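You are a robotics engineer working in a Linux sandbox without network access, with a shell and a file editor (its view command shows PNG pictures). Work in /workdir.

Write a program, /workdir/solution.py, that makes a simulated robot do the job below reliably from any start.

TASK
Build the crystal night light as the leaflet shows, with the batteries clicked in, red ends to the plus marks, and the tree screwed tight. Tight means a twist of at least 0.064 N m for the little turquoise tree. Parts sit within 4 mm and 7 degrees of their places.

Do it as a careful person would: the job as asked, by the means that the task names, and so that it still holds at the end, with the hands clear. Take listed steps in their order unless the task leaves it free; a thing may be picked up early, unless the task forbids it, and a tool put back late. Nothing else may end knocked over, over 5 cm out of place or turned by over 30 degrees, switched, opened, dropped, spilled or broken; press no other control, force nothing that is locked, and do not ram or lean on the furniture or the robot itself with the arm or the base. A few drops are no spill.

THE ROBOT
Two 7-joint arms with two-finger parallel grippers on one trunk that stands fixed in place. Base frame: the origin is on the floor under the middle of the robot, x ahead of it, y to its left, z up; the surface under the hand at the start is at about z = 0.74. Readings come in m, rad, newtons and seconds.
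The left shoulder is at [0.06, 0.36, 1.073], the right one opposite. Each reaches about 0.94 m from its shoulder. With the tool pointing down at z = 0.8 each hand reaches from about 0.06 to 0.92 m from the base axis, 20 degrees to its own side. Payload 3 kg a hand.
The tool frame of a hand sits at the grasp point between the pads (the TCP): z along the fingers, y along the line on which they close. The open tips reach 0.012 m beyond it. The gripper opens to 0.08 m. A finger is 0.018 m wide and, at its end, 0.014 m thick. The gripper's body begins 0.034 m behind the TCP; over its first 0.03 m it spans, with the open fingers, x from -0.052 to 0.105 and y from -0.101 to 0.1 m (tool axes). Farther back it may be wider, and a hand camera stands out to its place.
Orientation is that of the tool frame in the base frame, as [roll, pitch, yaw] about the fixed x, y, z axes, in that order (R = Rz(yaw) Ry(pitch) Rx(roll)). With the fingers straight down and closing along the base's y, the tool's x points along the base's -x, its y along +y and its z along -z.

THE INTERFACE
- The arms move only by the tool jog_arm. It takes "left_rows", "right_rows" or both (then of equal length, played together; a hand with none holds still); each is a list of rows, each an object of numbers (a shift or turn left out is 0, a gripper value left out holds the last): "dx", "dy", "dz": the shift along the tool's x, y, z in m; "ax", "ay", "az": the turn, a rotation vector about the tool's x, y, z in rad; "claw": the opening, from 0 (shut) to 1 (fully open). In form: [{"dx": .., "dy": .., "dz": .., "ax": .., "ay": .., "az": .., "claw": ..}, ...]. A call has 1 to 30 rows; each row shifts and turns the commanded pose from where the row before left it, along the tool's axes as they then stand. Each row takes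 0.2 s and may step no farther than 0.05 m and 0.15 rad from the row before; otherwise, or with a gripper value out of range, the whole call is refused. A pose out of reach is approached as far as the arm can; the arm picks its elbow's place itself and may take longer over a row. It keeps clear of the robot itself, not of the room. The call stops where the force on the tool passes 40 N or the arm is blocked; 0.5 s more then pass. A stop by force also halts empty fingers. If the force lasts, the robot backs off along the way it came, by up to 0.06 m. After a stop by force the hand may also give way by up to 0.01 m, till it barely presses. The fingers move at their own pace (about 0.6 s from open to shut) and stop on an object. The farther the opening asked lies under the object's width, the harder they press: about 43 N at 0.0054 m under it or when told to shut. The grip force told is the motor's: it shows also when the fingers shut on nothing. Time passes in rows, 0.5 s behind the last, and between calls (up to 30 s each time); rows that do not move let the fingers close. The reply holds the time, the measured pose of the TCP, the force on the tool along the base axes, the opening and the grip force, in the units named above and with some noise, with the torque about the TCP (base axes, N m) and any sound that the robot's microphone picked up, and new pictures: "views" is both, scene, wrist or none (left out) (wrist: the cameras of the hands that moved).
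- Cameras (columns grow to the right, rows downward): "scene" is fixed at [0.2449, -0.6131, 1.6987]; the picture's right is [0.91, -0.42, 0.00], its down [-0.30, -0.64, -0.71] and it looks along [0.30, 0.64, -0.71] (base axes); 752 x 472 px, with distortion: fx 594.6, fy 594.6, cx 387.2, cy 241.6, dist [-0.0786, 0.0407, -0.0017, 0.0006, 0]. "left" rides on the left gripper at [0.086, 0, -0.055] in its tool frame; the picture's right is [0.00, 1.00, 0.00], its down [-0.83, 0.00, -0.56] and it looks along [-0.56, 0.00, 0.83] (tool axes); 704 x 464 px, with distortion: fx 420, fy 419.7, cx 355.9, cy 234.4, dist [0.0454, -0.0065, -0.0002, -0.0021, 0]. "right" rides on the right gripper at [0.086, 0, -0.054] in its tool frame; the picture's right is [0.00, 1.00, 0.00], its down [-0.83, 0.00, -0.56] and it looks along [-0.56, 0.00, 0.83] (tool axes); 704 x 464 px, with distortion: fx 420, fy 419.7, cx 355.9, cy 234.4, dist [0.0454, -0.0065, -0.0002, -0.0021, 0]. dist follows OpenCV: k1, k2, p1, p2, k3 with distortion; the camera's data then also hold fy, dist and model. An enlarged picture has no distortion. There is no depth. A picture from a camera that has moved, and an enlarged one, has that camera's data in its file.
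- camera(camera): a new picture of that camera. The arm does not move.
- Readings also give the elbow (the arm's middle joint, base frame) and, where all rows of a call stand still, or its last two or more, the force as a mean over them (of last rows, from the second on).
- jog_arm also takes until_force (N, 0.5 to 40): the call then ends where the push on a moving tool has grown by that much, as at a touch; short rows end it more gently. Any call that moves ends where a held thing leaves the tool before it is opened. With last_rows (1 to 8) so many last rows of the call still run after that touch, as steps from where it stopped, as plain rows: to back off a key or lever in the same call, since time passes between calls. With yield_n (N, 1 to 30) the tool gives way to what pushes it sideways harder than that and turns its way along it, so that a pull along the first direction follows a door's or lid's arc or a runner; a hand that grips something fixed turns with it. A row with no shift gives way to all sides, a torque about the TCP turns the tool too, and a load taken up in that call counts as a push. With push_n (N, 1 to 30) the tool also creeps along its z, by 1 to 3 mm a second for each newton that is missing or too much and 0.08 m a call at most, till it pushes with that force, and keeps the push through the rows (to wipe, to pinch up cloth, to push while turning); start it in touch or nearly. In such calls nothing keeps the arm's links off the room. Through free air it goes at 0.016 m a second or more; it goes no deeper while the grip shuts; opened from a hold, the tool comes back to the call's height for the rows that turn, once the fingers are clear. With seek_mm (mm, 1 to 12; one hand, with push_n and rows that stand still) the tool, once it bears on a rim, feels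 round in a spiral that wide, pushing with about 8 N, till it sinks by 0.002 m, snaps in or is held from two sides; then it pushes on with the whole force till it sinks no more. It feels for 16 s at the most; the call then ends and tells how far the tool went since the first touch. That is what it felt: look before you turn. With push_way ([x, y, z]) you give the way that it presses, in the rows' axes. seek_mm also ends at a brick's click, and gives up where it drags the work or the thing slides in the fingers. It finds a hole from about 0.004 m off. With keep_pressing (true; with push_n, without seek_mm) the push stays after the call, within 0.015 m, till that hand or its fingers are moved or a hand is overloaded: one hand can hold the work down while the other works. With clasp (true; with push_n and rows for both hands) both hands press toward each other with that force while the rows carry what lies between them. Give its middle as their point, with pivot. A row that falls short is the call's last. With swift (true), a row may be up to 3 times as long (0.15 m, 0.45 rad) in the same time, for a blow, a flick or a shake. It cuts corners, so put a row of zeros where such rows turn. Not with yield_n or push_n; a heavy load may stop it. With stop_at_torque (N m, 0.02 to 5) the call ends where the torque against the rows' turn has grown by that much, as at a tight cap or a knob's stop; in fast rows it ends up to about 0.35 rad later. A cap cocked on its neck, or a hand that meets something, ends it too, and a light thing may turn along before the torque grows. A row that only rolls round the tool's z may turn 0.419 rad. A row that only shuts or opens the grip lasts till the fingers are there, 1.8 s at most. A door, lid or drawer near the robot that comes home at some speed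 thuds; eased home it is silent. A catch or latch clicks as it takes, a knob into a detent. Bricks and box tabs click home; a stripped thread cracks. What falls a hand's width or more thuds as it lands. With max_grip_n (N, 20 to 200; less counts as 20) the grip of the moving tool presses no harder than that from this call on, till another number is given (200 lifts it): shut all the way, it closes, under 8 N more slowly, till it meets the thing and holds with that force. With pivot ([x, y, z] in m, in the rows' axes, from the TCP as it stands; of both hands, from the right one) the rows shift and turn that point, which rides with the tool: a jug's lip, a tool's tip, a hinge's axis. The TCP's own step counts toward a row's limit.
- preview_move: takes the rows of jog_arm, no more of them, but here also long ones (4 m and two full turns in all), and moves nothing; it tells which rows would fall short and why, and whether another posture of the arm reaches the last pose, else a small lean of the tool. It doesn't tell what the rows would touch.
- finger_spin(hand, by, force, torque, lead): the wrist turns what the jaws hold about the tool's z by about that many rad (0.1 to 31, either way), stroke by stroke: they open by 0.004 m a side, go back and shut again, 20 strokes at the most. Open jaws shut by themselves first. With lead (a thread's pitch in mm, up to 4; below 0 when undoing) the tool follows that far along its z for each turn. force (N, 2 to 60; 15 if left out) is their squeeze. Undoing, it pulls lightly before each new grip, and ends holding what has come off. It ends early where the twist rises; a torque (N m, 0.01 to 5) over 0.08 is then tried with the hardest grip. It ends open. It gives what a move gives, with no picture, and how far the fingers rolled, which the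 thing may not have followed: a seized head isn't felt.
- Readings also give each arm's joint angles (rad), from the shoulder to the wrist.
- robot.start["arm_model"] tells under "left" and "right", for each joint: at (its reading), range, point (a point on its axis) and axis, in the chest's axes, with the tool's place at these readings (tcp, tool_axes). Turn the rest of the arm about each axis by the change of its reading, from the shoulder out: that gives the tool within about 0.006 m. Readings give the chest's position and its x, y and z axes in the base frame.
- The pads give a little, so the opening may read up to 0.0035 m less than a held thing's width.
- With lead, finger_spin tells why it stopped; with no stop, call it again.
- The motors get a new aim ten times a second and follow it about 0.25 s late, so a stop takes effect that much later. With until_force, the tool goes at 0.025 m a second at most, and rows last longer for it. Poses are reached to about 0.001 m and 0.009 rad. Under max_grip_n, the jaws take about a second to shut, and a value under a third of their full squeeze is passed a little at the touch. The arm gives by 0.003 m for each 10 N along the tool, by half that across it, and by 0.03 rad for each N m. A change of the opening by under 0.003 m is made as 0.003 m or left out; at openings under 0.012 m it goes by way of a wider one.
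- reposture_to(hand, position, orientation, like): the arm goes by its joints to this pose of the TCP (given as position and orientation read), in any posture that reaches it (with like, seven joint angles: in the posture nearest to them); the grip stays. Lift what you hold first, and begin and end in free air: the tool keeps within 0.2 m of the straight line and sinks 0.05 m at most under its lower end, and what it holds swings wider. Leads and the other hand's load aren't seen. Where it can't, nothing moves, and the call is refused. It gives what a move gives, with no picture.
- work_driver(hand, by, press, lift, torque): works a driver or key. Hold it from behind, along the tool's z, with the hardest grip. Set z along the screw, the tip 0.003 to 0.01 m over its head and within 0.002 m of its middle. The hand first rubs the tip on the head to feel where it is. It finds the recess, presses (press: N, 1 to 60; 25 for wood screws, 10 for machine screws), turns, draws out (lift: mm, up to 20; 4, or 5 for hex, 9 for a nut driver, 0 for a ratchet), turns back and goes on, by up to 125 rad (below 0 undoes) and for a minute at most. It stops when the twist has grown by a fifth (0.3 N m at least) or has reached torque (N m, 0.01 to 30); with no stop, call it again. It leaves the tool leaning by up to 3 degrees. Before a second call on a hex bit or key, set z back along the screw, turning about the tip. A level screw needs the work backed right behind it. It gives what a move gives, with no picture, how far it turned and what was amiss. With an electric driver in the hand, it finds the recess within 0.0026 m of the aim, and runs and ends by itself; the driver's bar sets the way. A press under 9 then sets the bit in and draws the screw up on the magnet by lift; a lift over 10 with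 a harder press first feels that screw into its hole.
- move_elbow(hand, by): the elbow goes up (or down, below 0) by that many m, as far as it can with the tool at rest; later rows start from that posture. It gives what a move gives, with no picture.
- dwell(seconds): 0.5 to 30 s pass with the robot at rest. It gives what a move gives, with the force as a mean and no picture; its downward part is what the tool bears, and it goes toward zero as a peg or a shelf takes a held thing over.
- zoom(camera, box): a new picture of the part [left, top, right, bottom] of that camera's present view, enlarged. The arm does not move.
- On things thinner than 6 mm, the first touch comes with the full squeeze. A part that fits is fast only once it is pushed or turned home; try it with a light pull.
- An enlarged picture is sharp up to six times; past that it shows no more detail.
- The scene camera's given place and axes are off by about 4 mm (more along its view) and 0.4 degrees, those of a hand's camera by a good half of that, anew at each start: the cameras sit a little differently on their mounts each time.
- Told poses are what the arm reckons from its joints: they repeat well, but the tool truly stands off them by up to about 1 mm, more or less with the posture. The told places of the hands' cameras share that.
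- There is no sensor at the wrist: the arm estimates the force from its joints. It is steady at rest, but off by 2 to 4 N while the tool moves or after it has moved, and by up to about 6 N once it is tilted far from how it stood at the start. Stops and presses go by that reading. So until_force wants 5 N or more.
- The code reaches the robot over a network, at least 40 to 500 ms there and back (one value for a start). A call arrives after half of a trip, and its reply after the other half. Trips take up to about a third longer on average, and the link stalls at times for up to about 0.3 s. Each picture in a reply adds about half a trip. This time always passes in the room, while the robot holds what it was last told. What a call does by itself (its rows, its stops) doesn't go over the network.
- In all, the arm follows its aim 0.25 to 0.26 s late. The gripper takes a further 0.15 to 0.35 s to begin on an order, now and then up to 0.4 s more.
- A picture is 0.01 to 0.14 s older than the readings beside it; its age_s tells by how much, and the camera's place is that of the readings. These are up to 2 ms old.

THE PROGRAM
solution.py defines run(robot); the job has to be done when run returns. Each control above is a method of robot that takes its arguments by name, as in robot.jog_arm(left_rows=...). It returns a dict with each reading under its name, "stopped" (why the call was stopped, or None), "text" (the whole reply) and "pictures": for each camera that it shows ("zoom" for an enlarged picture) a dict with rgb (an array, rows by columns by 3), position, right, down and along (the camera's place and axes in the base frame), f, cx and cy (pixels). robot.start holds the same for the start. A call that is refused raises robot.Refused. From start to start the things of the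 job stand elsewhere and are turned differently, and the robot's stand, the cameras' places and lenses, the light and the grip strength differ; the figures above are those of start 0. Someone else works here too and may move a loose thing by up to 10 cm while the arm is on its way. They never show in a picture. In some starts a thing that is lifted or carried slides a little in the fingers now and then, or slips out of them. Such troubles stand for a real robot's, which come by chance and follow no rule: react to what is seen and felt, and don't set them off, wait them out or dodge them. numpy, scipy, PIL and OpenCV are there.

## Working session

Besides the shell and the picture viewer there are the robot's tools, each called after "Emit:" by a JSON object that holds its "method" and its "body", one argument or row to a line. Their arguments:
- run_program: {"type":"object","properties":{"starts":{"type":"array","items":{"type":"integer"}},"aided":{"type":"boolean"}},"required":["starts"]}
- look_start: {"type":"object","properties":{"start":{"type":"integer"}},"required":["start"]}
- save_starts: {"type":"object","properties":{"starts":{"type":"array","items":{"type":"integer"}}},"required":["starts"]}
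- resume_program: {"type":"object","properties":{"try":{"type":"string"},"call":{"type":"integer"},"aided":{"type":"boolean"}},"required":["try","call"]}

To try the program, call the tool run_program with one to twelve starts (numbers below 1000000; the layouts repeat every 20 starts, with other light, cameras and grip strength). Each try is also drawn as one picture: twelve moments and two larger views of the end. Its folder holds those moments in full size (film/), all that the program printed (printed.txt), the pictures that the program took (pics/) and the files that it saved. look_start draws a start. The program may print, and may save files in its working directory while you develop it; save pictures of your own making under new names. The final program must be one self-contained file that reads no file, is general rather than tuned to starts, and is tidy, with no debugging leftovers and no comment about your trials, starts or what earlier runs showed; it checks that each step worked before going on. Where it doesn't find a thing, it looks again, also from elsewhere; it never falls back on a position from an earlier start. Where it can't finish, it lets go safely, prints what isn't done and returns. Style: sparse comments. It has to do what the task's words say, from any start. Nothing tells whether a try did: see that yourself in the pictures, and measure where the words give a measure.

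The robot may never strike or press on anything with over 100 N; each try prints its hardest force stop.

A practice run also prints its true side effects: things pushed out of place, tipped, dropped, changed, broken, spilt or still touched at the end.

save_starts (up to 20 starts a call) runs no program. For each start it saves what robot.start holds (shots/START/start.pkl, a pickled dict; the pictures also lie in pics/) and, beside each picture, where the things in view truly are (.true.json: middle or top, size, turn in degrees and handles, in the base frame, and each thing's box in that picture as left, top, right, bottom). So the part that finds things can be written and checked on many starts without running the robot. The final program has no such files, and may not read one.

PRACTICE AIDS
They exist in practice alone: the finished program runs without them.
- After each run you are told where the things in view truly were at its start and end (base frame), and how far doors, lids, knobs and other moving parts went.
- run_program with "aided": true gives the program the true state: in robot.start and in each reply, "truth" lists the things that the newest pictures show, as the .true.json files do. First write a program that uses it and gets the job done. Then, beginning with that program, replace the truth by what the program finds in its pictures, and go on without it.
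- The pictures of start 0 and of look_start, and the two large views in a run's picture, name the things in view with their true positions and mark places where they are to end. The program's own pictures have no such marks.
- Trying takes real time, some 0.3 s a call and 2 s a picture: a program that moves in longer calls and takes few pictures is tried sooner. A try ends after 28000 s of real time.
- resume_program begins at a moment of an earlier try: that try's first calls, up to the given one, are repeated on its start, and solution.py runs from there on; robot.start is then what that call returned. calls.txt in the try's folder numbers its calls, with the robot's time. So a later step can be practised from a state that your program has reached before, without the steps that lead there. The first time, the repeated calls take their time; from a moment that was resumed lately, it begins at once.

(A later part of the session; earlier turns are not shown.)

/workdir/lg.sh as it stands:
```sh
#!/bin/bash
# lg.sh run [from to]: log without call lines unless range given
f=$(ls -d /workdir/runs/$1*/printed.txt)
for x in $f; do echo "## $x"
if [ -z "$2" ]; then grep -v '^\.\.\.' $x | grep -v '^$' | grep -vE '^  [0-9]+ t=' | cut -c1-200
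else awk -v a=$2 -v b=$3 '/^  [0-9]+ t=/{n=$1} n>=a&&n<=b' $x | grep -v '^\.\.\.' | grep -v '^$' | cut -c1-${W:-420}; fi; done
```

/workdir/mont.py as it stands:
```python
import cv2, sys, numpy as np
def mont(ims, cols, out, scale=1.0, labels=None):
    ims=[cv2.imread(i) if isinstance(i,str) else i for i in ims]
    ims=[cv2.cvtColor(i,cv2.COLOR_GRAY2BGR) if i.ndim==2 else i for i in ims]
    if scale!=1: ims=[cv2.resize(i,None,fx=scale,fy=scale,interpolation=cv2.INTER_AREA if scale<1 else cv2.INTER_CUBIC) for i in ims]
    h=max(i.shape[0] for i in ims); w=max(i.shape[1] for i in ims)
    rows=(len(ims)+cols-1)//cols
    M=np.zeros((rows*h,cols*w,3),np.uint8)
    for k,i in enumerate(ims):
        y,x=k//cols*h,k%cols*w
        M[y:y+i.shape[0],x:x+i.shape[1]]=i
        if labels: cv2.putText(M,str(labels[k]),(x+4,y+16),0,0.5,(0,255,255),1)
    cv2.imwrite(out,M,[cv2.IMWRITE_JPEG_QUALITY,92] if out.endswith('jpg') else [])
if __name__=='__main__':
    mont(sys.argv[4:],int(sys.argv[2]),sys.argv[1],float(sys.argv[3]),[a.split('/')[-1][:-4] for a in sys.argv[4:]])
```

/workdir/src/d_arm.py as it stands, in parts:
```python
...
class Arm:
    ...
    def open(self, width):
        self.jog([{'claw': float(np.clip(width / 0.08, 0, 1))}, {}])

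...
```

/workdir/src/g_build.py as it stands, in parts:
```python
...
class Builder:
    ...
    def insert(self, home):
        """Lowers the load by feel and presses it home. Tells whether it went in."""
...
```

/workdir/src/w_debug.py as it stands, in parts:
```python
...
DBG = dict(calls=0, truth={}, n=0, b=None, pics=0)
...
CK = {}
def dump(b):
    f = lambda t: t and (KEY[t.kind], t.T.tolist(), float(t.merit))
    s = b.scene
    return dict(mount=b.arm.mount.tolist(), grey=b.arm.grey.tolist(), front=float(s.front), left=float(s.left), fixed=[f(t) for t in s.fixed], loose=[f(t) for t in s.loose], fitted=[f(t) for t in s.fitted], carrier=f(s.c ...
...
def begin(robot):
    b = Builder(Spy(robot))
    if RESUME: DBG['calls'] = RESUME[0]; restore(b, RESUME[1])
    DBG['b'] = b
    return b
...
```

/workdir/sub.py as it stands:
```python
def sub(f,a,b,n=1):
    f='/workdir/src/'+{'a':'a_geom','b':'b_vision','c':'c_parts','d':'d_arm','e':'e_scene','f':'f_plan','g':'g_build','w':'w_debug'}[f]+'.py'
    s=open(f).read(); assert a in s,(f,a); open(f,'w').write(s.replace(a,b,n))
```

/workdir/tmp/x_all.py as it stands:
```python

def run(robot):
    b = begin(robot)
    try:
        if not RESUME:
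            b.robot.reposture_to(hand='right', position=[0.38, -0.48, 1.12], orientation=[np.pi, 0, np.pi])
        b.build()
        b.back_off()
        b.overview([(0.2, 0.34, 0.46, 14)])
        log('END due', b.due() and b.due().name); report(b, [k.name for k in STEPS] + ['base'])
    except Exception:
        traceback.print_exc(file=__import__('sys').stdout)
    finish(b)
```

Emit:
{"method": "run_program", "body": {
  "starts": [20,21,23,24],
  "aided": true
}}

```text
start 20: the program ran to its end; ended at 666 s after 390 calls; force stops 0; side effects: none; picture: runs/015_start20/film.png
truly, at the start (base frame, m): weighted lamp base middle [0.592, 0.222, 0.764], turned 4.0 degrees; green lamp board middle [0.465, 0.427, 0.746], turned -149.0 degrees; lamp cover middle [0.618, 0.423, 0.775], turned -103.0 degrees; rose quartz crystal middle [0.413, 0.329, 0.759], turned 55.0 degrees; rose quartz crystal middle [0.393, 0.228, 0.759], turned -120.0 degrees; rose quartz crystal middle [0.734, 0.161, 0.759], turned -49.0 degrees; rose quartz crystal middle [0.572, -0.062, 0.759], turned 94.0 degrees; clear case middle [0.794, 0.471, 0.822], turned -51.0 degrees; blue battery middle [0.456, 0.141, 0.747], turned -29.0 degrees; blue battery middle [0.709, 0.01, 0.747], turned -71.0 degrees; blue battery middle [0.589, -0.025, 0.747], turned 12.0 degrees; little turquoise tree middle [0.464, 0.268, 0.761], turned -2.0 degrees; battery rest middle [0.476, 0.075, 0.748], turned -90.0 degrees; crystal block middle [0.606, 0.05, 0.748], turned -90.0 degrees; stand shelf middle [0.534, -0.215, 0.758], turned -90.0 degrees; stand shelf middle [0.456, -0.215, 0.758], turned -90.0 degrees
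truly, at the end (base frame, m): weighted lamp base middle [0.594, 0.222, 0.764], turned 4.0 degrees; lamp cover middle [0.594, 0.221, 0.793], turned -86.0 degrees; rose quartz crystal middle [0.63, 0.191, 0.818], turned -26.0 degrees; rose quartz crystal middle [0.559, 0.252, 0.818], turned -146.0 degrees; rose quartz crystal middle [0.624, 0.256, 0.818], turned -26.0 degrees; rose quartz crystal middle [0.564, 0.186, 0.818], turned 94.0 degrees; clear case middle [0.794, 0.471, 0.822], turned -51.0 degrees; little turquoise tree middle [0.443, 0.123, 0.774], turned -137.0 degrees; leaflet middle [0.866, 0.157, 0.873], turned -91.0 degrees; stepped side middle [0.583, -0.601, 0.85], turned -90.0 degrees; crystal block middle [0.606, 0.05, 0.748], turned -90.0 degrees; stepped side middle [0.583, -0.649, 0.85], turned -90.0 degrees; walnut stand base middle [0.583, -0.45, 0.749], turned -90.0 degrees; orange carnelian tree middle [0.471, -0.715, 0.772], turned -90.0 degrees; battery rest middle [0.476, 0.075, 0.748], turned -90.0 degrees; slotted block middle [0.584, -0.625, 0.75], turned -90.0 degrees
..............................................................................................................................................................................................................................................................................................................................................................................................................................................................................................................................................................................................................................................................................................................................................................................................................................................................................................................................................................................................................................................................................................................................................................................................................................................................................................................................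.....................................................................................................................................................................................................................................................................................................................................................................................................................................................................................................................................................................................................................................................................................................................................................................................................................................................................................................................................................................................................................................................................................................................................................................................................................................................................

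start 21: the program ran to its end; ended at 772 s after 374 calls; force stops 2, the hardest at 44 N; side effects: none; picture: runs/015_start21/film.png
truly, at the start (base frame, m): weighted lamp base middle [0.426, 0.199, 0.764], turned -91.0 degrees; green lamp board middle [0.308, 0.374, 0.746], turned -98.0 degrees; lamp cover middle [0.462, 0.439, 0.775], turned 13.0 degrees; rose quartz crystal middle [0.526, 0.123, 0.759], turned -154.0 degrees; rose quartz crystal middle [0.371, 0.002, 0.759], turned 45.0 degrees; rose quartz crystal middle [0.283, 0.14, 0.759], turned -109.0 degrees; rose quartz crystal middle [0.312, 0.198, 0.759], turned -174.0 degrees; clear case middle [0.619, 0.413, 0.822], turned -169.0 degrees; blue battery middle [0.375, -0.092, 0.747], turned -28.0 degrees; blue battery middle [0.5, -0.057, 0.747], turned 12.0 degrees; blue battery middle [0.243, 0.077, 0.747], turned 117.0 degrees; little turquoise tree middle [0.291, -0.029, 0.761], turned 119.0 degrees; green sign middle [0.531, -0.215, 0.779], turned -90.0 degrees; crystal block middle [0.456, 0.05, 0.748], turned -90.0 degrees; stand shelf middle [0.462, -0.215, 0.758], turned -90.0 degrees; shelf rest middle [0.411, -0.215, 0.754], turned -90.0 degrees
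truly, at the end (base frame, m): weighted lamp base middle [0.426, 0.199, 0.764], turned -93.0 degrees; lamp cover middle [0.426, 0.199, 0.793], turned -3.0 degrees; rose quartz crystal middle [0.46, 0.23, 0.818], turned -122.0 degrees; rose quartz crystal middle [0.457, 0.164, 0.818], turned 58.0 degrees; rose quartz crystal middle [0.392, 0.167, 0.818], turned -62.0 degrees; rose quartz crystal middle [0.395, 0.233, 0.818], turned 177.0 degrees; clear case middle [0.426, 0.198, 0.84], turned 178.0 degrees; little turquoise tree middle [0.426, 0.199, 0.855], turned 29.0 degrees; stepped side middle [0.433, -0.601, 0.85], turned -90.0 degrees; stepped side middle [0.433, -0.649, 0.85], turned -90.0 degrees; walnut stand base middle [0.433, -0.45, 0.749], turned -90.0 degrees; slotted block middle [0.434, -0.625, 0.75], turned -90.0 degrees; leaflet middle [0.736, 0.113, 0.873], turned -94.0 degrees; purple amethyst tree middle [0.401, -0.715, 0.772], turned -90.0 degrees; crystal block middle [0.456, 0.05, 0.748], turned -90.0 degrees; orange carnelian tree middle [0.321, -0.715, 0.772], turned -90.0 degrees
........................................................................................................................................................................................................................................................................................................................................................................................................................................................................................................................................................................................................................................................................................................................................................................................................................................................................................................................................................................................................................................................................................................................................................................................................................................................................................................................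...........................................................................................................................................................................................................................................................................................................................................................................................................................................................................................................................................................................................................................................................................................................................................................................................................................................................................................................................................................................................................................................................................................................................................................................................................................................................................

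start 23: the program ran to its end; ended at 834 s after 377 calls; force stops 1, the hardest at 51 N; side effects: none; picture: runs/015_start23/film.png
truly, at the start (base frame, m): weighted lamp base middle [0.378, 0.168, 0.764], turned 171.0 degrees; green lamp board middle [0.52, 0.217, 0.746], turned 89.0 degrees; lamp cover middle [0.481, 0.36, 0.775], turned 112.0 degrees; rose quartz crystal middle [0.429, -0.104, 0.759], turned -56.0 degrees; rose quartz crystal middle [0.468, -0.136, 0.759], turned 15.0 degrees; rose quartz crystal middle [0.564, 0.123, 0.759], turned -79.0 degrees; rose quartz crystal middle [0.592, -0.013, 0.759], turned -112.0 degrees; clear case middle [0.65, 0.417, 0.822], turned 41.0 degrees; blue battery middle [0.602, 0.062, 0.747], turned 62.0 degrees; blue battery middle [0.59, 0.225, 0.747], turned -18.0 degrees; blue battery middle [0.495, 0.106, 0.747], turned -80.0 degrees; little turquoise tree middle [0.314, -0.068, 0.761], turned 147.0 degrees; crystal block middle [0.506, 0.0, 0.748], turned -90.0 degrees; battery rest middle [0.376, 0.025, 0.748], turned -90.0 degrees; green sign middle [0.581, -0.265, 0.779], turned -90.0 degrees; stand shelf middle [0.512, -0.265, 0.758], turned -90.0 degrees
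truly, at the end (base frame, m): weighted lamp base middle [0.379, 0.168, 0.764], turned 169.0 degrees; lamp cover middle [0.379, 0.168, 0.793], turned 80.0 degrees; rose quartz crystal middle [0.417, 0.194, 0.818], turned -10.0 degrees; rose quartz crystal middle [0.352, 0.206, 0.818], turned 50.0 degrees; rose quartz crystal middle [0.405, 0.129, 0.818], turned -69.0 degrees; rose quartz crystal middle [0.341, 0.141, 0.818], turned -130.0 degrees; clear case middle [0.378, 0.167, 0.84], turned -10.0 degrees; little turquoise tree middle [0.379, 0.168, 0.855], turned 43.0 degrees; stepped side middle [0.483, -0.651, 0.85], turned -90.0 degrees; walnut stand base middle [0.483, -0.5, 0.749], turned -90.0 degrees; stepped side middle [0.483, -0.699, 0.85], turned -90.0 degrees; leaflet middle [0.755, 0.024, 0.873], turned -86.0 degrees; crystal block middle [0.506, 0.0, 0.748], turned -90.0 degrees; stand shelf middle [0.356, -0.265, 0.758], turned -90.0 degrees; stand shelf middle [0.434, -0.265, 0.758], turned -90.0 degrees; slotted block middle [0.484, -0.675, 0.75], turned -90.0 degrees
...........................................................................................................................................................................................................................................................................................................................................................................................................................................................................................................................................................................................................................................................................................................................................................................................................................................................................................................................................................................................................................................................................................................................................................................................................................................................................................................................................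........................................................................................................................................................................................................................................................................................................................................................................................................................................................................................................................................................................................................................................................................................................................................................................................................................................................................................................................................................................................................................................................................................................................................................................................................................................................

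start 24: the program ran to its end; ended at 342 s after 188 calls; force stops 4, the hardest at 71 N; side effects: none; picture: runs/015_start24/film.png
truly, at the start (base frame, m): weighted lamp base middle [0.439, 0.157, 0.764], turned -103.0 degrees; green lamp board middle [0.415, 0.458, 0.746], turned 80.0 degrees; lamp cover middle [0.606, 0.41, 0.775], turned -125.0 degrees; rose quartz crystal middle [0.383, 0.266, 0.759], turned 158.0 degrees; rose quartz crystal middle [0.607, -0.031, 0.759], turned 101.0 degrees; rose quartz crystal middle [0.481, 0.262, 0.759], turned -150.0 degrees; rose quartz crystal middle [0.572, -0.103, 0.759], turned 137.0 degrees; clear case middle [0.789, 0.385, 0.822], turned 40.0 degrees; blue battery middle [0.384, 0.336, 0.747], turned -121.0 degrees; blue battery middle [0.587, 0.103, 0.747], turned 65.0 degrees; blue battery middle [0.573, 0.16, 0.747], turned 175.0 degrees; little turquoise tree middle [0.462, -0.087, 0.761], turned 12.0 degrees; crystal block middle [0.506, 0.0, 0.748], turned -90.0 degrees; battery rest middle [0.376, 0.025, 0.748], turned -90.0 degrees; green sign middle [0.581, -0.265, 0.779], turned -90.0 degrees; stand shelf middle [0.512, -0.265, 0.758], turned -90.0 degrees
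truly, at the end (base frame, m): weighted lamp base middle [0.385, 0.173, 0.764], turned -106.0 degrees; green lamp board middle [0.415, 0.458, 0.746], turned 80.0 degrees; lamp cover middle [0.606, 0.41, 0.775], turned -125.0 degrees; rose quartz crystal middle [0.383, 0.266, 0.759], turned 158.0 degrees; rose quartz crystal middle [0.607, -0.031, 0.759], turned 101.0 degrees; rose quartz crystal middle [0.481, 0.262, 0.759], turned -150.0 degrees; rose quartz crystal middle [0.572, -0.103, 0.759], turned 137.0 degrees; clear case middle [0.789, 0.385, 0.822], turned 40.0 degrees; blue battery middle [0.385, 0.173, 0.771], turned -106.0 degrees; blue battery middle [0.651, 0.191, 0.747], turned -93.0 degrees; blue battery middle [0.414, 0.165, 0.771], turned -105.0 degrees; little turquoise tree middle [0.462, -0.087, 0.761], turned 12.0 degrees; stepped side middle [0.483, -0.651, 0.85], turned -90.0 degrees; walnut stand base middle [0.483, -0.5, 0.749], turned -90.0 degrees; leaflet middle [0.747, 0.063, 0.873], turned -93.0 degrees; stepped side middle [0.483, -0.699, 0.85], turned -90.0 degrees
................................................................................................................................................................................................................................................................................................................................................................................................................................................................................................................................................................................................................................................................................................................................................................................................................................................................................................................................................................................................................................................................................................................................................................................................................................................................................................................................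...................................................................................................................................................................................................................................................................................................................................................................................................................................................................................................................................................................................................................................................................................................................................................................................................................................................................................................................................................................................................................................................................................................................................................................................................................................................................
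```

```bash
cd /workdir && cat > tmp/ed3.py <<'EOF'
import sys; sys.path.insert(0,'/workdir')
from sub import sub
sub('w',"""pickle.dump(CK, open('ck.pkl', 'wb')); print('\\n' * 3 + '.' * 3000)""","pickle.dump(CK, open('ck.pkl', 'wb')); LOG.close()")
sub('w',"def log(*a):","""LOG = None
_print = print
def print(*a):
    _print(*a, file=LOG)
    if LOG and a and str(a[0]).startswith('Setback'): _print(DBG['calls'], *a)
def log(*a):""")
sub('w',"def begin(robot):\n","def begin(robot):\n    global LOG\n    LOG = open('log.txt', 'w', buffering=1)\n")
EOF
python tmp/ed3.py; sed -i "s/traceback.print_exc(file=__import__('sys').stdout)/print(traceback.format_exc()); _print(traceback.format_exc()[-500:])/" tmp/x_all.py
for d in runs/01[45]_*; do cp $d/printed.txt $d/log.txt; done; sed -i 's/printed.txt/log.txt/' lg.sh
grep -nE "Setback|REFUSED|Traceback|over 40|passed|force on" runs/015*/log.txt | cut -c1-260
```

```text
runs/015_start20/log.txt:489:Setback: the tree is not where it was
runs/015_start20/log.txt:518:Setback: no tree is seen
runs/015_start20/log.txt:546:Setback: no tree is seen
runs/015_start20/log.txt:574:Setback: no tree is seen
runs/015_start20/log.txt:602:Setback: no tree is seen
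runs/015_start20/log.txt:630:Setback: no tree is seen
runs/015_start21/log.txt:83:  55 t=109 jog 12 push_=30 p=[427.3 199.1 790.9] F=[-0.6 -1.  -1.6] w=0.2 g=0  row 3: the force on the tool passed its limit at 44 N (the readings are from after the stop); the commanded pose is now the measured one heard: snap stop
runs/015_start21/log.txt:470:  325 t=597 jog 3 max_g=50 p=[350.7 -28.9 798.1] F=[-2.   0.6 -1.3] w=51.3 g=39  row 1: the force on the tool passed its limit at 40 N (the readings are from after the stop); the commanded pose is now the measured one stops so far:
runs/015_start23/log.txt:181:  124 t=270 jog 4  p=[383.3 198.1 790.8] F=[1.7 2.2 0.9] w=10.0 g=1  row 2: the force on the tool passed its limit at 51 N (the readings are from after the stop); the commanded pose is now the measured one stops so far: 1, the hard
runs/015_start24/log.txt:26:Setback: the views of the base disagree
runs/015_start24/log.txt:172:Setback: the hand was stopped: stopped in row 2 (left hand): the held thing left the tool; the commanded pose is now the measured one
runs/015_start24/log.txt:175:Setback: the battery slipped out of the fingers
runs/015_start24/log.txt:231:  156 t=282 jog 12 push_=15 seek_=3 p=[352.8 178.2 789.2] F=[ 2.1 -1.7  2.3] w=49.6 g=25  row 11: the force on the tool passed its limit at 58 N (the readings are from after the stop); the commanded pose is now the measured one the
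runs/015_start24/log.txt:247:  166 t=296 jog 12 push_=15 seek_=3 p=[350.8 181.3 788.6] F=[2.3 0.6 0.6] w=49.6 g=25  row 12: the force on the tool passed its limit at 71 N (the readings are from after the stop); the commanded pose is now the measured one the le
runs/015_start24/log.txt:259:  173 t=304 jog 12 until=7 p=[350.9 180.9 788.9] F=[1.4 0.1 0.3] w=49.6 g=26  row 7: the force on the tool passed its limit at 47 N (the readings are from after the stop); the commanded pose is now the measured one stops so far: 3,
runs/015_start24/log.txt:261:  174 t=308 jog 12 push_=15 seek_=3 p=[350.3 183.7 788.5] F=[ 2.8 -0.7  0.3] w=49.6 g=25  row 12: the force on the tool passed its limit at 57 N (the readings are from after the stop); the commanded pose is now the measured one the
runs/015_start24/log.txt:263:Setback: the battery does not go in
runs/015_start24/log.txt:288:Setback: the arm was stopped: stopped (left hand): the held thing left the tool; the commanded pose is now the measured one
runs/015_start24/log.txt:291:Setback: the battery slipped out of the fingers
```

```bash
cd /workdir && f=runs/015_start24/log.txt; sed -n '25,26p' $f; grep -n calibration $f; sed -n '56,260p' $f | grep -vE 'jog 1 views|^     ' | cut -c1-210 | sed 's/(the readings.*one//' | head -150
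```

```text
[24] calibration [ 0.39 -0.48  1.95  0.85  1.33  4.76 -1.79 -0.04  0.    0.    0.   -7.09] [0.05 0.14 0.16 0.15]
Setback: the views of the base disagree
25:[24] calibration [ 0.39 -0.48  1.95  0.85  1.33  4.76 -1.79 -0.04  0.    0.    0.   -7.09] [0.05 0.14 0.16 0.15]
49:[46] calibration [-0.2  -0.17  2.08  3.17  4.18  4.05 -2.03 -0.11  0.    0.    0.    1.14] [0.45 0.91 0.8  0.61]
  47 t=95 rep 0  p=[ 533.8  196.3 1118.8] F=[ 2.  -0.2 -0.7] w=80.0 g=0   
[48] glance False res 0.58/3
[48] == take battery 2.2 [384.66 336.61 747.16] lean 0 0.0143 0.0303
  49 t=106 rep 0  p=[384.2 337.2 813.6] F=[1.4 0.1 0. ] w=80.0 g=0   
  50 t=108 jog 2  p=[384.7 336.8 813.4] F=[ 1.  -0.1  0.1] w=30.7 g=0   
[51] inspect battery False [0.95] [-1.25 -0.25  0.    0.   -0.    0.16]
  52 t=110 jog 6  p=[383.5 336.1 779.9] F=[ 1.3 -0.3  0.5] w=30.7 g=0   
[53] inspect battery False [0.97] [ 0.12 -0.05  0.   -0.    0.    0.03]
  54 t=113 jog 4 until=9 p=[383.4 336.5 769.6] F=[ 2.3 -1.   1.1] w=30.7 g=0   
  55 t=115 jog 7 until=9 p=[383.7 336.4 753.6] F=[ 0.8 -0.6  1. ] w=30.7 g=0   
  56 t=116 jog 3 max_g=60 p=[383.7 336.4 753.6] F=[ 0.8 -0.6  1.1] w=13.3 g=26   
  57 t=118 jog 4  p=[383.5 336.8 768.3] F=[ 2.7 -0.7 -0.3] w=13.3 g=26   
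  58 t=119 jog 2  p=[383.8 336.6 793.8] F=[ 1.7 -0.2 -0.1] w=13.3 g=26   
[59] load battery 0.93 [-0.69 -0.24  0.69  0.03 -0.44 -0.21] 
  60 t=121 rep 0  p=[395.4 256.7 830.9] F=[ 0.9  0.1 -0.2] w=13.3 g=26   
  61 t=122 rep 0  p=[386.1 168.6 815.8] F=[1.9 0.1 1.3] w=13.3 g=26   
[62] load battery 0.93 [ 0.15 -0.06 -0.04  0.01  0.32  0.23] 
[62] carrier 0.91 [-0.28 -0.23  0.    0.    0.    0.31]
  63 t=124 jog 3  p=[386.2 169.9 798.1] F=[ 1.4  0.3 -0.2] w=13.3 g=26   
[64] load battery 0.93 [-0.04 -0.04  0.07 -0.    0.28  0.13] 
[64] carrier 0.91 [ 0.1   0.58  0.    0.    0.   -0.03]
  65 t=126 jog 3 until=7 p=[386.1 169.  795.4] F=[2.  0.3 0.1] w=13.3 g=26   
  66 t=128 jog 3 until=7 p=[386.6 169.7 792.1] F=[ 1.2 -0.7  0.6] w=13.3 g=26   
  67 t=130 jog 12 until=7 p=[387.  170.  782.5] F=[ 1.6 -2.2  0. ] w=13.3 g=26  row 10: touch 
[67] height [0.7  0.16 4.43]
  68 t=133 jog 12 push_=15 p=[386.8 169.7 777.6] F=[-1.   0.1 15.1] w=13.3 g=26   heard: snap
[68] height [ 0.5  -0.14 -0.47]
  69 t=135 jog 2  p=[386.8 169.8 777.6] F=[ 1.9 -0.1  1.5] w=17.4 g=0   
  70 t=137 jog 6  p=[386.2 170.  793.6] F=[ 1.7  0.5 -1.9] w=17.4 g=0   
  71 t=138 jog 3  p=[387.  170.1 838. ] F=[ 1.9  0.4 -1. ] w=17.4 g=0   
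  72 t=139 jog 3 max_g=40 p=[386.9 170.  837.9] F=[ 1.8  0.4 -0.8] w=0.0 g=18   
  73 t=140 jog 3  p=[387.6 169.5 805.2] F=[0.7 0.5 1.4] w=0.0 g=18   
  74 t=143 jog 12 until=7 p=[387.  170.3 791.1] F=[1.5 0.5 1.1] w=0.0 g=18   
  75 t=146 jog 12 push_=30 p=[387.8 169.8 789.7] F=[-2.4  0.6 28.3] w=0.0 g=19   
[75] top -0.6689376267034973
  76 t=148 jog 4  p=[386.5 170.1 796.5] F=[ 2.   1.  -0.4] w=0.0 g=19   
  77 t=149 jog 3  p=[386.9 170.1 840.1] F=[ 1.3 -0.5 -0.1] w=0.0 g=18   
  78 t=150 jog 2  p=[386.6 170.3 840.3] F=[ 1.5 -0.7 -0.5] w=40.0 g=0   
[79] seated battery 0.92 [ 0.5  -0.9  -0.   -0.    0.   -0.35]
  80 t=155 rep 0  p=[ 533.9  196.2 1118.9] F=[ 2.1  0.9 -0.3] w=40.0 g=0   
[81] glance False res 0.55/4
[81] == take battery 3.1 [573.03 159.88 747.16] lean 0 0.0143 0.0303
  82 t=163 rep 0  p=[573.1 159.5 813.3] F=[0.6 0.1 1.2] w=40.0 g=0   
  83 t=164 jog 2  p=[573.1 159.8 813.5] F=[ 0.5 -0.3  1.3] w=30.0 g=0   
[84] inspect battery False [0.95] [-0.47 -0.49  0.   -0.   -0.    0.47]
  85 t=167 jog 6  p=[572.3 159.2 780.4] F=[1.3 0.5 0.8] w=30.0 g=0   
[86] inspect battery False [0.98] [-0.05  0.    0.    0.    0.   -0.02]
  87 t=169 jog 4 until=9 p=[572.9 159.7 770. ] F=[ 1.  -1.2  0.7] w=30.0 g=0   
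  88 t=171 jog 7 until=9 p=[572.7 159.6 752.8] F=[ 1.8  0.4 -0.3] w=30.0 g=0   
  89 t=173 jog 3 max_g=60 p=[572.6 159.6 752.8] F=[ 2.   0.4 -0.2] w=13.5 g=26   
  90 t=174 jog 4  p=[572.5 159.2 767.8] F=[ 1.6  0.3 -1. ] w=13.5 g=26   
  91 t=175 jog 2  p=[572.4 159.4 792.8] F=[ 1.   0.1 -1.8] w=13.5 g=26   
[92] load battery 0.93 [-0.67 -0.23  0.42  0.02 -0.27 -0.4 ] 
  93 t=179 rep 0  p=[415.6 162.  815.3] F=[ 2.   0.6 -0.2] w=13.5 g=26   
[94] load battery 0.93 [ 0.15 -0.08 -0.02  0.02  0.34  0.47] 
[94] carrier 0.89 [ 0.49 -0.79  0.    0.    0.   -0.13]
  95 t=181 jog 3  p=[415.6 161.6 796.8] F=[ 1.2 -0.5  0.2] w=13.5 g=26   
[96] load battery 0.93 [ 0.   -0.06 -0.02  0.01 -0.04  0.17] 
[96] carrier 0.9 [-0.03  0.09  0.    0.    0.    0.07]
  97 t=183 jog 3 until=7 p=[416.  161.5 793.6] F=[1.3 0.2 0.3] w=13.5 g=26   
  98 t=184 jog 3 until=7 p=[415.5 162.1 790.7] F=[ 1.6 -0.5  0.2] w=13.5 g=26   
  99 t=187 jog 12 until=7 p=[416.  162.  781.1] F=[ 1.3 -0.9 -0.2] w=13.5 g=26  row 11: touch 
[99] height [0.21 0.28 4.17]
  100 t=190 jog 12 push_=15 p=[415.8 161.9 776.5] F=[-1.8  2.1 16.1] w=13.5 g=26   heard: snap
[100] height [ 0.01  0.18 -0.43]
  101 t=191 jog 2  p=[415.8 161.9 776.4] F=[ 1.7  0.  -0.1] w=18.4 g=0   
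  102 t=193 jog 5  p=[415.5 162.4 791.6] F=[ 1.1 -0.3  0.2] w=18.4 g=0   
  103 t=194 jog 3  p=[415.3 161.2 836.1] F=[ 1.5 -0.4 -0.4] w=18.4 g=0   
  104 t=196 jog 3 max_g=40 p=[415.5 161.6 836. ] F=[ 2.2 -0.4 -0.6] w=0.0 g=18   
  105 t=197 jog 3  p=[417.  162.6 806.1] F=[ 1.1 -0.7  1.6] w=0.0 g=18   
  106 t=200 jog 13 until=7 p=[416.5 162.4 790.3] F=[ 0.5 -0.4  0.1] w=0.0 g=18   
  107 t=203 jog 12 push_=30 p=[416.6 162.3 790.2] F=[-6.1  3.3 30.8] w=0.0 g=18   
[107] top -0.2048762687928935
  108 t=204 jog 4  p=[416.1 161.7 796.2] F=[2.  0.4 0. ] w=0.0 g=18   
  109 t=205 jog 3  p=[416.5 162.5 841. ] F=[0.4 0.3 0.2] w=0.0 g=18   
  110 t=207 jog 2  p=[416.5 162.7 840.9] F=[0.5 0.6 0.4] w=40.0 g=0   
[111] seated battery 0.9 [-1.96  0.01  0.    0.   -0.    0.64]
  112 t=210 rep 0  p=[ 534.1  196.3 1118.8] F=[ 1.5  0.5 -0.8] w=40.0 g=0   
[113] glance False res 0.50/3
[113] == take battery 6.7 [587.2  103.2  747.16] lean 10 0.0504 0.0664
  114 t=215 rep 0  p=[597.5  98.3 814.1] F=[1.  0.2 0.3] w=40.0 g=0   
  115 t=216 jog 2  p=[597.7  98.5 815.2] F=[ 1.4  0.2 -0.5] w=66.0 g=0   
[116] inspect battery False [0.95] [-0.25 -1.02  0.    0.   -0.    0.17]
  117 t=219 jog 6  p=[595.   98.3 781.1] F=[2.1 0.1 0.5] w=66.0 g=0   
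[118] inspect battery False [0.96] [-0.11 -0.04  0.   -0.    0.    0.03]
  119 t=221 jog 4 until=9 p=[594.   99.1 770.5] F=[0.8 0.4 0.3] w=66.0 g=0   
  120 t=223 jog 7 until=9 p=[592.8  98.9 755. ] F=[0.4 0.4 1.1] w=66.0 g=0   
  121 t=225 jog 3 max_g=60 p=[592.3  99.3 754.8] F=[0.6 0.8 0.8] w=49.6 g=26   
  122 t=227 jog 4  p=[592.7  99.1 770.6] F=[ 1.7 -1.  -0.3] w=49.6 g=25   
  123 t=228 jog 2  p=[592.5  98.9 795.6] F=[ 1.1 -0.1 -1.2] w=39.8 g=0  row 2: the held thing left the tool; the commanded pose is now the measured one 
Setback: the hand was stopped: stopped in row 2 (left hand): the held thing left the tool; the commanded pose is now the measured one
  124 t=230 jog 7  p=[592.7  99.1 833.9] F=[ 0.8  0.3 -1. ] w=0.0 g=21   
  125 t=232 rep 0  p=[ 431.    -4.2 1186.2] F=[ 1.5  0.2 -0.4] w=0.0 g=20   
Setback: the battery slipped out of the fingers
  126 t=233 rep 0  p=[ 460.6  -44.9 1136.6] F=[ 1.1  0.  -0.2] w=0.0 g=20   
  128 t=235 rep 0  p=[ 601.1   16.  1136.7] F=[1.4 0.7 0.1] w=0.0 g=20   
  130 t=238 rep 0  p=[ 639.5  336.9 1143.7] F=[1.1 0.3 0.7] w=0.0 g=20   
  132 t=240 rep 0  p=[ 460.2  296.  1136.6] F=[0.6 0.  0.5] w=0.0 g=20   
  134 t=247 rep 0  p=[ 533.2  196.9 1118.3] F=[ 1.  -0.1  0.7] w=0.0 g=21   
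[135] glance False
[135] == take battery 6.7 [588.01 102.75 747.16] lean 10 0.0504 0.0664
  136 t=252 rep 0  p=[598.8  97.2 813.9] F=[ 1.4  0.3 -0.2] w=0.0 g=21   
  137 t=254 jog 2  p=[598.5  97.7 814.8] F=[ 1.4  0.1 -0.1] w=66.5 g=0   
[138] inspect battery False [0.95] [-0.95 -0.97  0.    0.   -0.    0.65]
  139 t=257 jog 6  p=[595.2  98.1 781.6] F=[ 1.4 -0.9  0.3] w=66.5 g=0   
  140 t=257 jog 1  p=[595.1  98.4 781.4] F=[ 1.8 -0.6 -0.3] w=66.5 g=0   
[141] inspect battery False [0.98] [-0.05 -0.03  0.    0.   -0.    0.01]
  142 t=260 jog 4 until=9 p=[593.2  98.3 771.3] F=[ 1.1 -0.2  0.2] w=66.5 g=0   
  143 t=262 jog 7 until=9 p=[593.3  98.6 754.6] F=[ 0.7 -0.7 -0.1] w=66.5 g=0   
  144 t=263 jog 3 max_g=60 p=[593.4  98.6 754.6] F=[ 0.8 -0.9 -0.3] w=49.6 g=25   
  145 t=265 jog 4  p=[593.   98.8 770. ] F=[ 1.9  0.4 -0.1] w=49.6 g=26   
  146 t=266 jog 2  p=[592.7  99.1 794.1] F=[ 1.7  0.6 -1. ] w=49.6 g=26   
[147] load battery 0.97 [ 0.07 -0.18  0.13  0.1   0.2   0.19] 
  148 t=269 rep 0  p=[479.6 125.  832.4] F=[2.4 0.1 0.6] w=49.6 g=26   
  149 t=272 rep 0  p=[351.7 179.2 817.7] F=[2.  0.2 0.2] w=49.6 g=26   
[150] load battery 0.96 [ 0.04 -0.01 -0.12  0.01 -0.04  0.03] 
[150] carrier 0.89 [-1.08 -1.01  0.    0.    0.    0.12]
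  151 t=274 jog 3  p=[350.2 178.4 799.7] F=[1.6 1.3 0.5] w=49.6 g=25   
[152] load battery 0.96 [ 0.14 -0.04 -0.09  0.01 -0.65  0.32] 
[152] carrier 0.89 [0.26 0.19 0.   0.   0.   0.03]
  153 t=276 jog 3 until=7 p=[350.4 178.3 796.3] F=[ 1.6  0.4 -0.2] w=49.6 g=26   
  154 t=277 jog 3 until=7 p=[350.3 178.8 793.1] F=[ 0.9 -0.5  0.1] w=49.6 g=26   
  155 t=279 jog 12 until=7 p=[350.3 178.6 788.9] F=[ 2.4 -0.8  1.4] w=49.6 g=26  row 7: touch 
[155] height [-0.13  0.11  9.53]
  156 t=282 jog 12 push_=15 seek_=3 p=[352.8 178.2 789.2] F=[ 2.1 -1.7  2.3] w=49.6 g=25  row 11: the force on the tool passed its limit at 58 N (the readings are from after the stop); the commanded pose is now
[156] height [ 2.37 -0.29  9.83]
  157 t=283 jog 4  p=[349.5 179.2 816.5] F=[ 2.2 -0.3  0.7] w=49.6 g=26   stops so far: 1, the hardest at 58 N
  158 t=284 jog 1  p=[350.7 178.5 817.4] F=[1.4 0.1 0.3] w=49.6 g=25   stops so far: 1, the hardest at 58 N
[159] load battery 0.96 [ 0.04  0.14  1.15  0.04 -0.88 -0.38] 
[159] carrier 0.88 [-0.11 -0.26  0.    0.    0.    0.05]
  160 t=286 jog 3  p=[350.1 178.1 800.5] F=[1.9 0.3 0.7] w=49.6 g=26   stops so far: 1, the hardest at 58 N
  161 t=287 jog 1  p=[350.  178.2 800.6] F=[1.4 0.  1.6] w=49.6 g=26   stops so far: 1, the hardest at 58 N
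[162] load battery 0.96 [ 0.12  0.01 -0.07  0.02 -0.21 -0.04] 
[162] carrier 0.9 [0.07 0.2  0.   0.   0.   0.06]
  163 t=289 jog 3 until=7 p=[350.1 178.4 797.6] F=[1.4 0.  0.4] w=49.6 g=25   stops so far: 1, the hardest at 58 N
  164 t=290 jog 3 until=7 p=[350.7 178.7 794.3] F=[2.  0.4 0.5] w=49.6 g=25   stops so far: 1, the hardest at 58 N
  165 t=292 jog 12 until=7 p=[350.9 178.2 788.7] F=[ 0.5 -0.9  0.3] w=49.6 g=26  row 7: touch stops so far: 1, the hardest at 58 N
[165] height [ 0.67 -0.36  8.26]
  166 t=296 jog 12 push_=15 seek_=3 p=[350.8 181.3 788.6] F=[2.3 0.6 0.6] w=49.6 g=25  row 12: the force on the tool passed its limit at 71 N (the readings are from after the stop); the commanded pose is now th
[166] height [0.57 2.74 8.16]
  167 t=297 jog 4  p=[349.9 178.6 818.4] F=[ 1.3 -0.1  0.4] w=49.6 g=26   stops so far: 2, the hardest at 71 N
[168] load battery 0.96 [ 0.03 -0.01 -0.02  0.03 -0.12  0.1 ] 
[168] carrier 0.87 [-0.06  1.75  0.    0.    0.   -0.76]
  169 t=299 jog 3  p=[350.7 180.3 800.6] F=[1.2 0.1 0.9] w=49.6 g=25   stops so far: 2, the hardest at 71 N
[170] load battery 0.96 [ 0.08  0.02 -0.05  0.03 -0.13 -0.03] 
[170] carrier 0.9 [-0.16 -0.06  0.    0.    0.   -0.03]
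  171 t=301 jog 3 until=7 p=[349.4 180.5 797.3] F=[ 0.8 -1.6  1. ] w=49.6 g=25   stops so far: 2, the hardest at 71 N
  172 t=302 jog 3 until=7 p=[350.  180.9 794.4] F=[ 1.6 -0.1  0.7] w=49.6 g=25   stops so far: 2, the hardest at 71 N
  173 t=304 jog 12 until=7 p=[350.9 180.9 788.9] F=[1.4 0.1 0.3] w=49.6 g=26  row 7: the force on the tool passed its limit at 47 N (the readings are from after the stop); the commanded pose is now the measured
[173] height [0.86 0.13 8.53]
```

```bash
cd /workdir && cat > lg.sh <<'EOF'
#!/bin/bash
# lg.sh run [from to]: log without call lines unless range given
for x in $(ls -d /workdir/runs/$1*/log.txt); do echo "## $x"
if [ -z "$2" ]; then grep -v '^\.\.\.' $x | grep -v '^$' | grep -vE '^  [0-9]+ t=' | cut -c1-200
else awk -v a=$2 -v b=$3 '/^  [0-9]+ t=/{n=$1} n>=a&&n<=b' $x | grep -v '^\.\.\.' | grep -v '^$' | grep -vE 'jog 1 views|^     ' | sed 's/(the readings.*measured one//; s/stops so far.*//; s/the force on the tool passed its limit at/LIMIT/' | cut -c1-${W:-240}; fi; done
EOF
./lg.sh 015_start21 42 60; ./lg.sh 015_start21 297 330;  ./lg.sh 015_start23 104 132
```

```text
## /workdir/runs/015_start21/log.txt
  42 t=86 jog 1  p=[428.1 199.7 803.2] F=[ 0.3  0.2 -2.9] w=49.5 g=39   
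  43 t=86 jog 1  p=[428.  199.6 803.2] F=[ 0.2  0.6 -1.1] w=49.5 g=39   
[44] load battery 0.87 [-0.17  0.02  0.14 -0.    0.05  0.04] 
[44] carrier 0.85 [-0.03  0.23  0.    0.    0.   -0.01]
  45 t=89 jog 3 until=7 p=[427.2 198.9 799.2] F=[-0.8 -0.4 -1.4] w=49.5 g=39   
  46 t=90 jog 2 until=7 p=[428.4 200.8 797. ] F=[-0.8 -0.7 -1.5] w=49.5 g=39   
  47 t=93 jog 13 until=7 p=[428.1 199.5 788.7] F=[-1.3 -0.9  0.2] w=49.5 g=39  row 10: touch 
[47] height [ 0.27 -0.29  5.77]
  48 t=96 jog 12 push_=15 p=[428.1 199.4 788.4] F=[-4.2  0.6 16.2] w=49.5 g=39   
[48] height [ 0.27 -0.39  5.47]
  49 t=98 jog 2  p=[427.9 199.4 788.5] F=[-1.1 -0.9 -0.9] w=54.3 g=0   
  50 t=100 jog 5  p=[428.3 199.9 803.5] F=[-1.   0.2 -3.2] w=54.3 g=0   
  51 t=101 jog 4  p=[428.  199.6 848.5] F=[-0.5 -0.8 -2.9] w=54.3 g=0   
  52 t=103 jog 3 max_g=40 p=[428.  199.3 848.5] F=[-0.7 -0.7 -2.8] w=0.0 g=28   
  53 t=104 jog 3  p=[426.3 199.  805.4] F=[-0.3 -0.2 -0.6] w=0.0 g=28   
  54 t=108 jog 12 until=7 p=[427.6 199.6 794.8] F=[-0.8 -0.3 -0.5] w=0.0 g=28  row 11: touch 
  55 t=109 jog 12 push_=30 p=[427.3 199.1 790.9] F=[-0.6 -1.  -1.6] w=0.2 g=0  row 3: LIMIT 44 N  heard: snap 
[55] top 0.5332315800894971
  56 t=110 jog 4  p=[427.  199.4 805.1] F=[ 1.   0.6 -1.7] w=0.0 g=0   
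  57 t=111 jog 3  p=[428.  200.  841.3] F=[ 0.3  0.8 -2.3] w=0.0 g=0   
  58 t=113 jog 2  p=[428.  199.8 841.3] F=[ 0.   0.7 -2.2] w=40.0 g=0   
[59] seated battery 0.89 [ 0.13 -0.1   0.    0.19 10.    0.12]
  60 t=119 rep 0  p=[ 482.6  245.7 1118.7] F=[ 1.3  1.1 -3.8] w=40.0 g=0   
## /workdir/runs/015_start21/log.txt
  297 t=544 rep 0  p=[333.6 -21.  824.4] F=[ 2.1  0.1 -4.4] w=23.1 g=0   
  298 t=546 jog 2  p=[333.8 -20.6 824.6] F=[ 2.4 -0.5 -4.4] w=66.4 g=0   
[299] inspect tree False [0.68] [-0.4  -0.72 -0.    0.   -0.    1.32]
  300 t=548 jog 6  p=[321.8 -22.9 793.5] F=[ 1.3 -0.2 -3.6] w=66.4 g=0   
[301] inspect tree False [0.67] [-0.02 -0.47  0.    0.   -0.   -1.39]
  302 t=551 jog 4 until=9 p=[319.1 -23.9 783. ] F=[ 2.6  1.4 -3. ] w=66.4 g=0   
  303 t=553 jog 7 until=9 p=[313.1 -26.1 768. ] F=[ 2.3  0.5 -4.5] w=66.4 g=0   
  304 t=555 jog 3 max_g=50 p=[313.2 -26.1 768.2] F=[ 2.4  0.3 -4.2] w=51.0 g=39   
  305 t=557 jog 4  p=[313.4 -25.9 783.5] F=[ 2.4  0.  -6.2] w=51.0 g=39   
  306 t=558 jog 2  p=[313.2 -26.1 808.8] F=[ 1.7 -0.2 -5.3] w=51.0 g=39   
[307] load tree 0.79 [ 1.    0.14  0.08 -0.   -1.94  0.07] 
  308 t=564 rep 0  p=[351.2 -28.  842.9] F=[ 2.2  0.7 -4.9] w=51.0 g=39   
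[309] load tree 0.76 [ 0.72 -0.1  -0.82 -0.04 -0.7   0.25] 
  310 t=566 jog 3 until=12 p=[350.9 -28.4 828.5] F=[ 1.7  0.1 -4. ] w=51.0 g=39   
  311 t=573 jog 28 until=6 p=[350.4 -28.  798.6] F=[ 2.4  0.3 -2.3] w=51.0 g=38  row 28: touch 
  312 t=574 jog 2  p=[350.4 -28.  798.6] F=[ 2.3  0.1 -2.6] w=62.9 g=0   
  313 t=576 jog 5  p=[354.2 -25.2 817.9] F=[ 2.2  0.5 -4.2] w=62.9 g=0   
  314 t=577 jog 3  p=[365.2 -19.6 856. ] F=[-0.3  0.4 -4.1] w=62.9 g=0   
[315] inspect tree False [0.68] [  0.27   0.23  -0.     0.     0.   150.  ]
  316 t=583 rep 0  p=[ 482.9  246.2 1118.8] F=[ 0.4 -0.1 -2.1] w=62.9 g=0   
[317] glance False res 0.50/3
[317] == take tree 0.9 [351.27 -27.77 774.  ] lean 0 0.05 0.066
  318 t=588 rep 0  p=[351.  -28.  858.4] F=[-0.6  1.  -1.4] w=62.9 g=0   
  319 t=589 jog 2  p=[351.1 -27.9 858.3] F=[-0.6  0.9 -1.4] w=66.0 g=0   
[320] inspect tree False [0.67] [ 0.33  0.28 -0.    0.    0.    0.  ]
  321 t=592 jog 6  p=[351.1 -27.7 825.4] F=[-1.9 -0.2 -0.5] w=66.0 g=0   
[322] inspect tree False [0.68] [-0.06 -0.05  0.    0.    0.    0.  ]
  323 t=594 jog 4 until=9 p=[352.6 -26.9 814.4] F=[-0.8 -0.9 -1. ] w=66.0 g=0   
  324 t=596 jog 7 until=9 p=[350.7 -28.5 798. ] F=[-0.3  0.8 -0.8] w=66.0 g=0   
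  325 t=597 jog 3 max_g=50 p=[350.7 -28.9 798.1] F=[-2.   0.6 -1.3] w=51.3 g=39  row 1: LIMIT 40 N  
  326 t=599 jog 4  p=[350.6 -28.2 812.9] F=[-0.3  0.5 -3.8] w=51.3 g=39   
  327 t=600 jog 2  p=[350.7 -27.7 837.7] F=[-0.8 -0.7 -2.8] w=51.3 g=39   
[328] load tree 0.88 [ 0.44 -0.06  0.39  0.   -1.12  0.09] 
  329 t=603 rep 0  p=[426.1 196.  923.1] F=[-0.3 -0.7 -3.4] w=51.3 g=38   
[330] load tree 0.81 [-0.69  0.1   1.01  0.06  0.13  0.04] 
[330] carrier 0.95 [0.1  0.38 0.   0.   0.   0.03]
## /workdir/runs/015_start23/log.txt
  104 t=231 jog 2  p=[603.7  61.5 797.5] F=[0.7 0.7 0.7] w=49.5 g=34   
[105] load battery 0.93 [-1.32  0.26  2.03 -0.09 -2.08  0.08] 
  106 t=235 rep 0  p=[533.9 105.1 836.6] F=[-0.1  1.1 -1.5] w=49.5 g=34   
  107 t=237 rep 0  p=[432.8 181.7 836.3] F=[ 0.7  2.2 -2. ] w=49.5 g=34   
  108 t=239 rep 0  p=[384.3 199.9 821.1] F=[ 0.3  0.7 -0.5] w=49.5 g=34   
[109] load battery 0.96 [ 0.13  0.02  0.02  0.02 -0.03 -0.12] 
[109] carrier 0.9 [-0.21 -0.15  0.    0.    0.   -0.15]
  110 t=242 jog 3  p=[384.1 200.2 802.7] F=[0.  0.6 0.9] w=49.5 g=34   
  111 t=243 jog 1  p=[385.2 200.1 802.4] F=[-0.3  1.6  0.4] w=49.5 g=34   
[112] load battery 0.93 [ 0.35 -0.07 -0.36 -0.05  0.34  0.  ] 
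[112] carrier 0.89 [ 0.04 -0.05  0.    0.    0.    0.12]
  113 t=246 jog 3 until=7 p=[384.1 200.1 799.5] F=[-0.5  1.9  0.8] w=49.5 g=34   
  114 t=247 jog 3 until=7 p=[383.9 200.  796.5] F=[-0.6  2.7  0.5] w=49.5 g=34   
  115 t=250 jog 12 until=7 p=[384.5 201.  788.2] F=[-2.3  1.5  1.7] w=49.5 g=34  row 9: touch 
[115] height [0.11 0.71 5.72]
  116 t=253 jog 12 push_=15 p=[384.6 201.  788.1] F=[-4.3  1.7 14.8] w=49.5 g=34   
[116] height [0.21 0.71 5.62]
  117 t=256 jog 2  p=[384.6 201.  788.2] F=[-1.4  0.2 -0.6] w=54.5 g=0   
  118 t=257 jog 5  p=[384.3 200.7 804.6] F=[-0.4  0.7  0.1] w=54.5 g=0   
  119 t=259 jog 3  p=[384.7 202.  848.3] F=[-0.7  1.6 -1. ] w=54.5 g=0   
  120 t=261 jog 3 max_g=40 p=[384.8 201.9 848.3] F=[-0.8  1.5 -0.8] w=0.0 g=27   
  121 t=262 jog 3  p=[383.3 197.2 805.4] F=[ 0.5  3.2 -0.4] w=0.0 g=27   
  122 t=265 jog 12 until=7 p=[384.  198.2 796.3] F=[1.1 3.2 0.8] w=0.0 g=26  row 9: touch 
  123 t=268 jog 12 push_=30 p=[383.8 198.2 790.7] F=[-2.8  3.5 27. ] w=0.0 g=26   heard: snap
[123] top 0.34658902588686097
  124 t=270 jog 4  p=[383.3 198.1 790.8] F=[1.7 2.2 0.9] w=10.0 g=1  row 2: LIMIT 51 N  
  125 t=272 jog 4  p=[384.2 197.6 840.5] F=[-0.2  3.  -0.8] w=0.0 g=0   
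  126 t=273 jog 2  p=[384.  197.6 840.3] F=[ 0.   2.6 -1. ] w=40.0 g=0   
[127] seated battery 0.95 [-0.51 -0.44 -0.    9.86 -1.67  0.01]
  128 t=279 rep 0  p=[ 533.8  194.2 1118.6] F=[-0.9  0.4 -2.1] w=40.0 g=0   
[129] glance False res 0.58/3
[129] == take board 2.0 [520.8  217.07 745.9 ] lean 0 0.017 0.033
  130 t=284 rep 0  p=[521.  216.6 815.7] F=[0.  1.9 1.4] w=40.0 g=0   
  131 t=285 jog 2  p=[520.9 217.1 815.4] F=[0.4 2.  1.5] w=33.0 g=0   
[132] inspect board False [0.88 0.66] [-0.19  0.26  0.    0.    0.   -0.1 ]
```

```bash
cd /workdir && n=$(grep -n "take tree" runs/015_start20/log.txt | head -1 | sed 's/.*\[\([0-9]*\)\] ==.*/\1/'); ./lg.sh 015_start20 $n $((n+22)); sed -n '498,516p' runs/015_start20/log.txt | cut -c1-130 | grep -E "tree|^\["; ls runs/015_start20/ov_3[01]*
```

```text
## /workdir/runs/015_start20/log.txt
[307] glance False
[307] == take tree 4.5 [463.78 267.92 760.93] lean 24 0.05 0.066
  308 t=529 rep 0  p=[ 555.1   51.3 1133. ] F=[-1.  -0.8  0.2] w=23.2 g=0   
  309 t=532 rep 0  p=[428.9 269.8 827.3] F=[ 0.7 -1.7  0.9] w=23.2 g=0   
  310 t=533 jog 2  p=[428.9 269.9 827.3] F=[ 0.5 -1.4  0.8] w=65.5 g=0   
[311] inspect tree False [0.71] [-2.31  0.83  0.   -0.   -0.    4.41]
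[311] == take tree 4.5 [461.47 268.75 760.93] lean 24 0.05 0.066
  312 t=536 rep 0  p=[426.8 267.6 827.7] F=[-0.2 -1.   2.1] w=65.5 g=0   
  313 t=537 jog 2  p=[426.8 267.7 827.7] F=[-0.3 -1.   2.5] w=65.5 g=0   
[314] inspect tree False [0.75] [ 0.32  0.33 -0.    0.   -0.    1.53]
  315 t=540 jog 6  p=[433.  268.7 794. ] F=[ 1.6 -0.4  1.9] w=65.5 g=0   
  316 t=540 jog 1  p=[434.3 266.7 794.8] F=[-0.4  0.9  2.2] w=65.5 g=0   
[317] inspect tree False [0.65] [ 0.52  0.85  0.   -0.   -0.    2.51]
  318 t=543 jog 4 until=9 p=[437.2 267.6 783.7] F=[-1.3 -0.7  0.9] w=65.5 g=0   
  319 t=545 jog 7 until=9 p=[440.1 268.2 768.3] F=[-0.1  0.9  2.1] w=65.5 g=0   
  320 t=547 jog 3 max_g=50 p=[440.1 268.2 768.4] F=[0.3 0.9 2.1] w=52.0 g=23   
  321 t=548 jog 4  p=[439.1 267.9 783.4] F=[-0.3 -0.8  0.4] w=52.0 g=23   
  322 t=549 jog 2  p=[439.8 268.5 808.6] F=[-0.1 -0.5  0.3] w=52.0 g=24   
[323] load tree 0.79 [-1.92 -0.2   1.    0.02  0.14  0.02] 
  324 t=553 rep 0  p=[415.4 242.4 859.4] F=[-0.2 -2.4  0.3] w=52.0 g=23   
  325 t=554 rep 0  p=[452.4 212.3 844.3] F=[-2.1 -1.4  0.2] w=52.0 g=23   
[326] load tree 0.76 [-0.94 -0.14  0.75  0.01  0.54  0.18] 
  327 t=557 jog 3 until=12 p=[452.3 211.5 830.2] F=[-0.8 -2.   0.2] w=52.0 g=23   
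  328 t=563 jog 28 until=6 p=[451.2 212.3 800.7] F=[-0.8 -1.2  2.3] w=52.0 g=23  row 28: touch 
  329 t=564 jog 2  p=[451.2 212.3 800.7] F=[-0.5 -1.6  1.7] w=64.0 g=0   
     tree m=0.00 [458.7 214.5 774. ] yaw 0.0 lean 0.0 
runs/015_start20/ov_305_74.jpg
runs/015_start20/ov_307_75.jpg
runs/015_start20/ov_311_76.jpg
runs/015_start20/ov_314_77.jpg
runs/015_start20/ov_317_78.jpg
```

```bash
cd /workdir && ./lg.sh 015_start20 330 334; ls runs/015_start20/pics | tail -32 | tr '\n' ' '; cd runs/015_start20; python ../../mont.py /workdir/tmp/m.png 2 0.9 ov_317_*.jpg ov_323_*.jpg ov_326_*.jpg ov_33[23]_*.jpg
```

```text
## /workdir/runs/015_start20/log.txt
  330 t=566 jog 5  p=[447.7 219.2 818.2] F=[-1.3 -3.2 -0.7] w=64.0 g=0   
  331 t=567 jog 3  p=[438.2 235.  855.5] F=[-0.3 -2.   1.3] w=64.0 g=0   
[332] inspect tree False [0.74] [ 5.71  3.55  0.    0.    0.   60.  ]
  333 t=572 rep 0  p=[ 632.6  245.1 1118.5] F=[-1.1 -0.3 -0.2] w=64.0 g=0   
[334] glance False res 0.59/3 tre 0.51/3
[334] == take tree 0.8 [458.71 214.55 774.  ] lean 0 0.05 0.066
407_left.json 407_left.png 409_left.json 409_left.png 411_left.json 411_left.png 413_left.json 413_left.png 415_left.json 415_left.png 417_left.json 417_left.png 419_left.json 419_left.png 422_left.json 422_left.png 424_left.json 424_left.png 426_left.json 426_left.png 428_left.json 428_left.png 430_left.json 430_left.png 432_left.json 432_left.png 434_left.json 434_left.png 436_left.json 436_left.png 438_left.json 438_left.png 
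```

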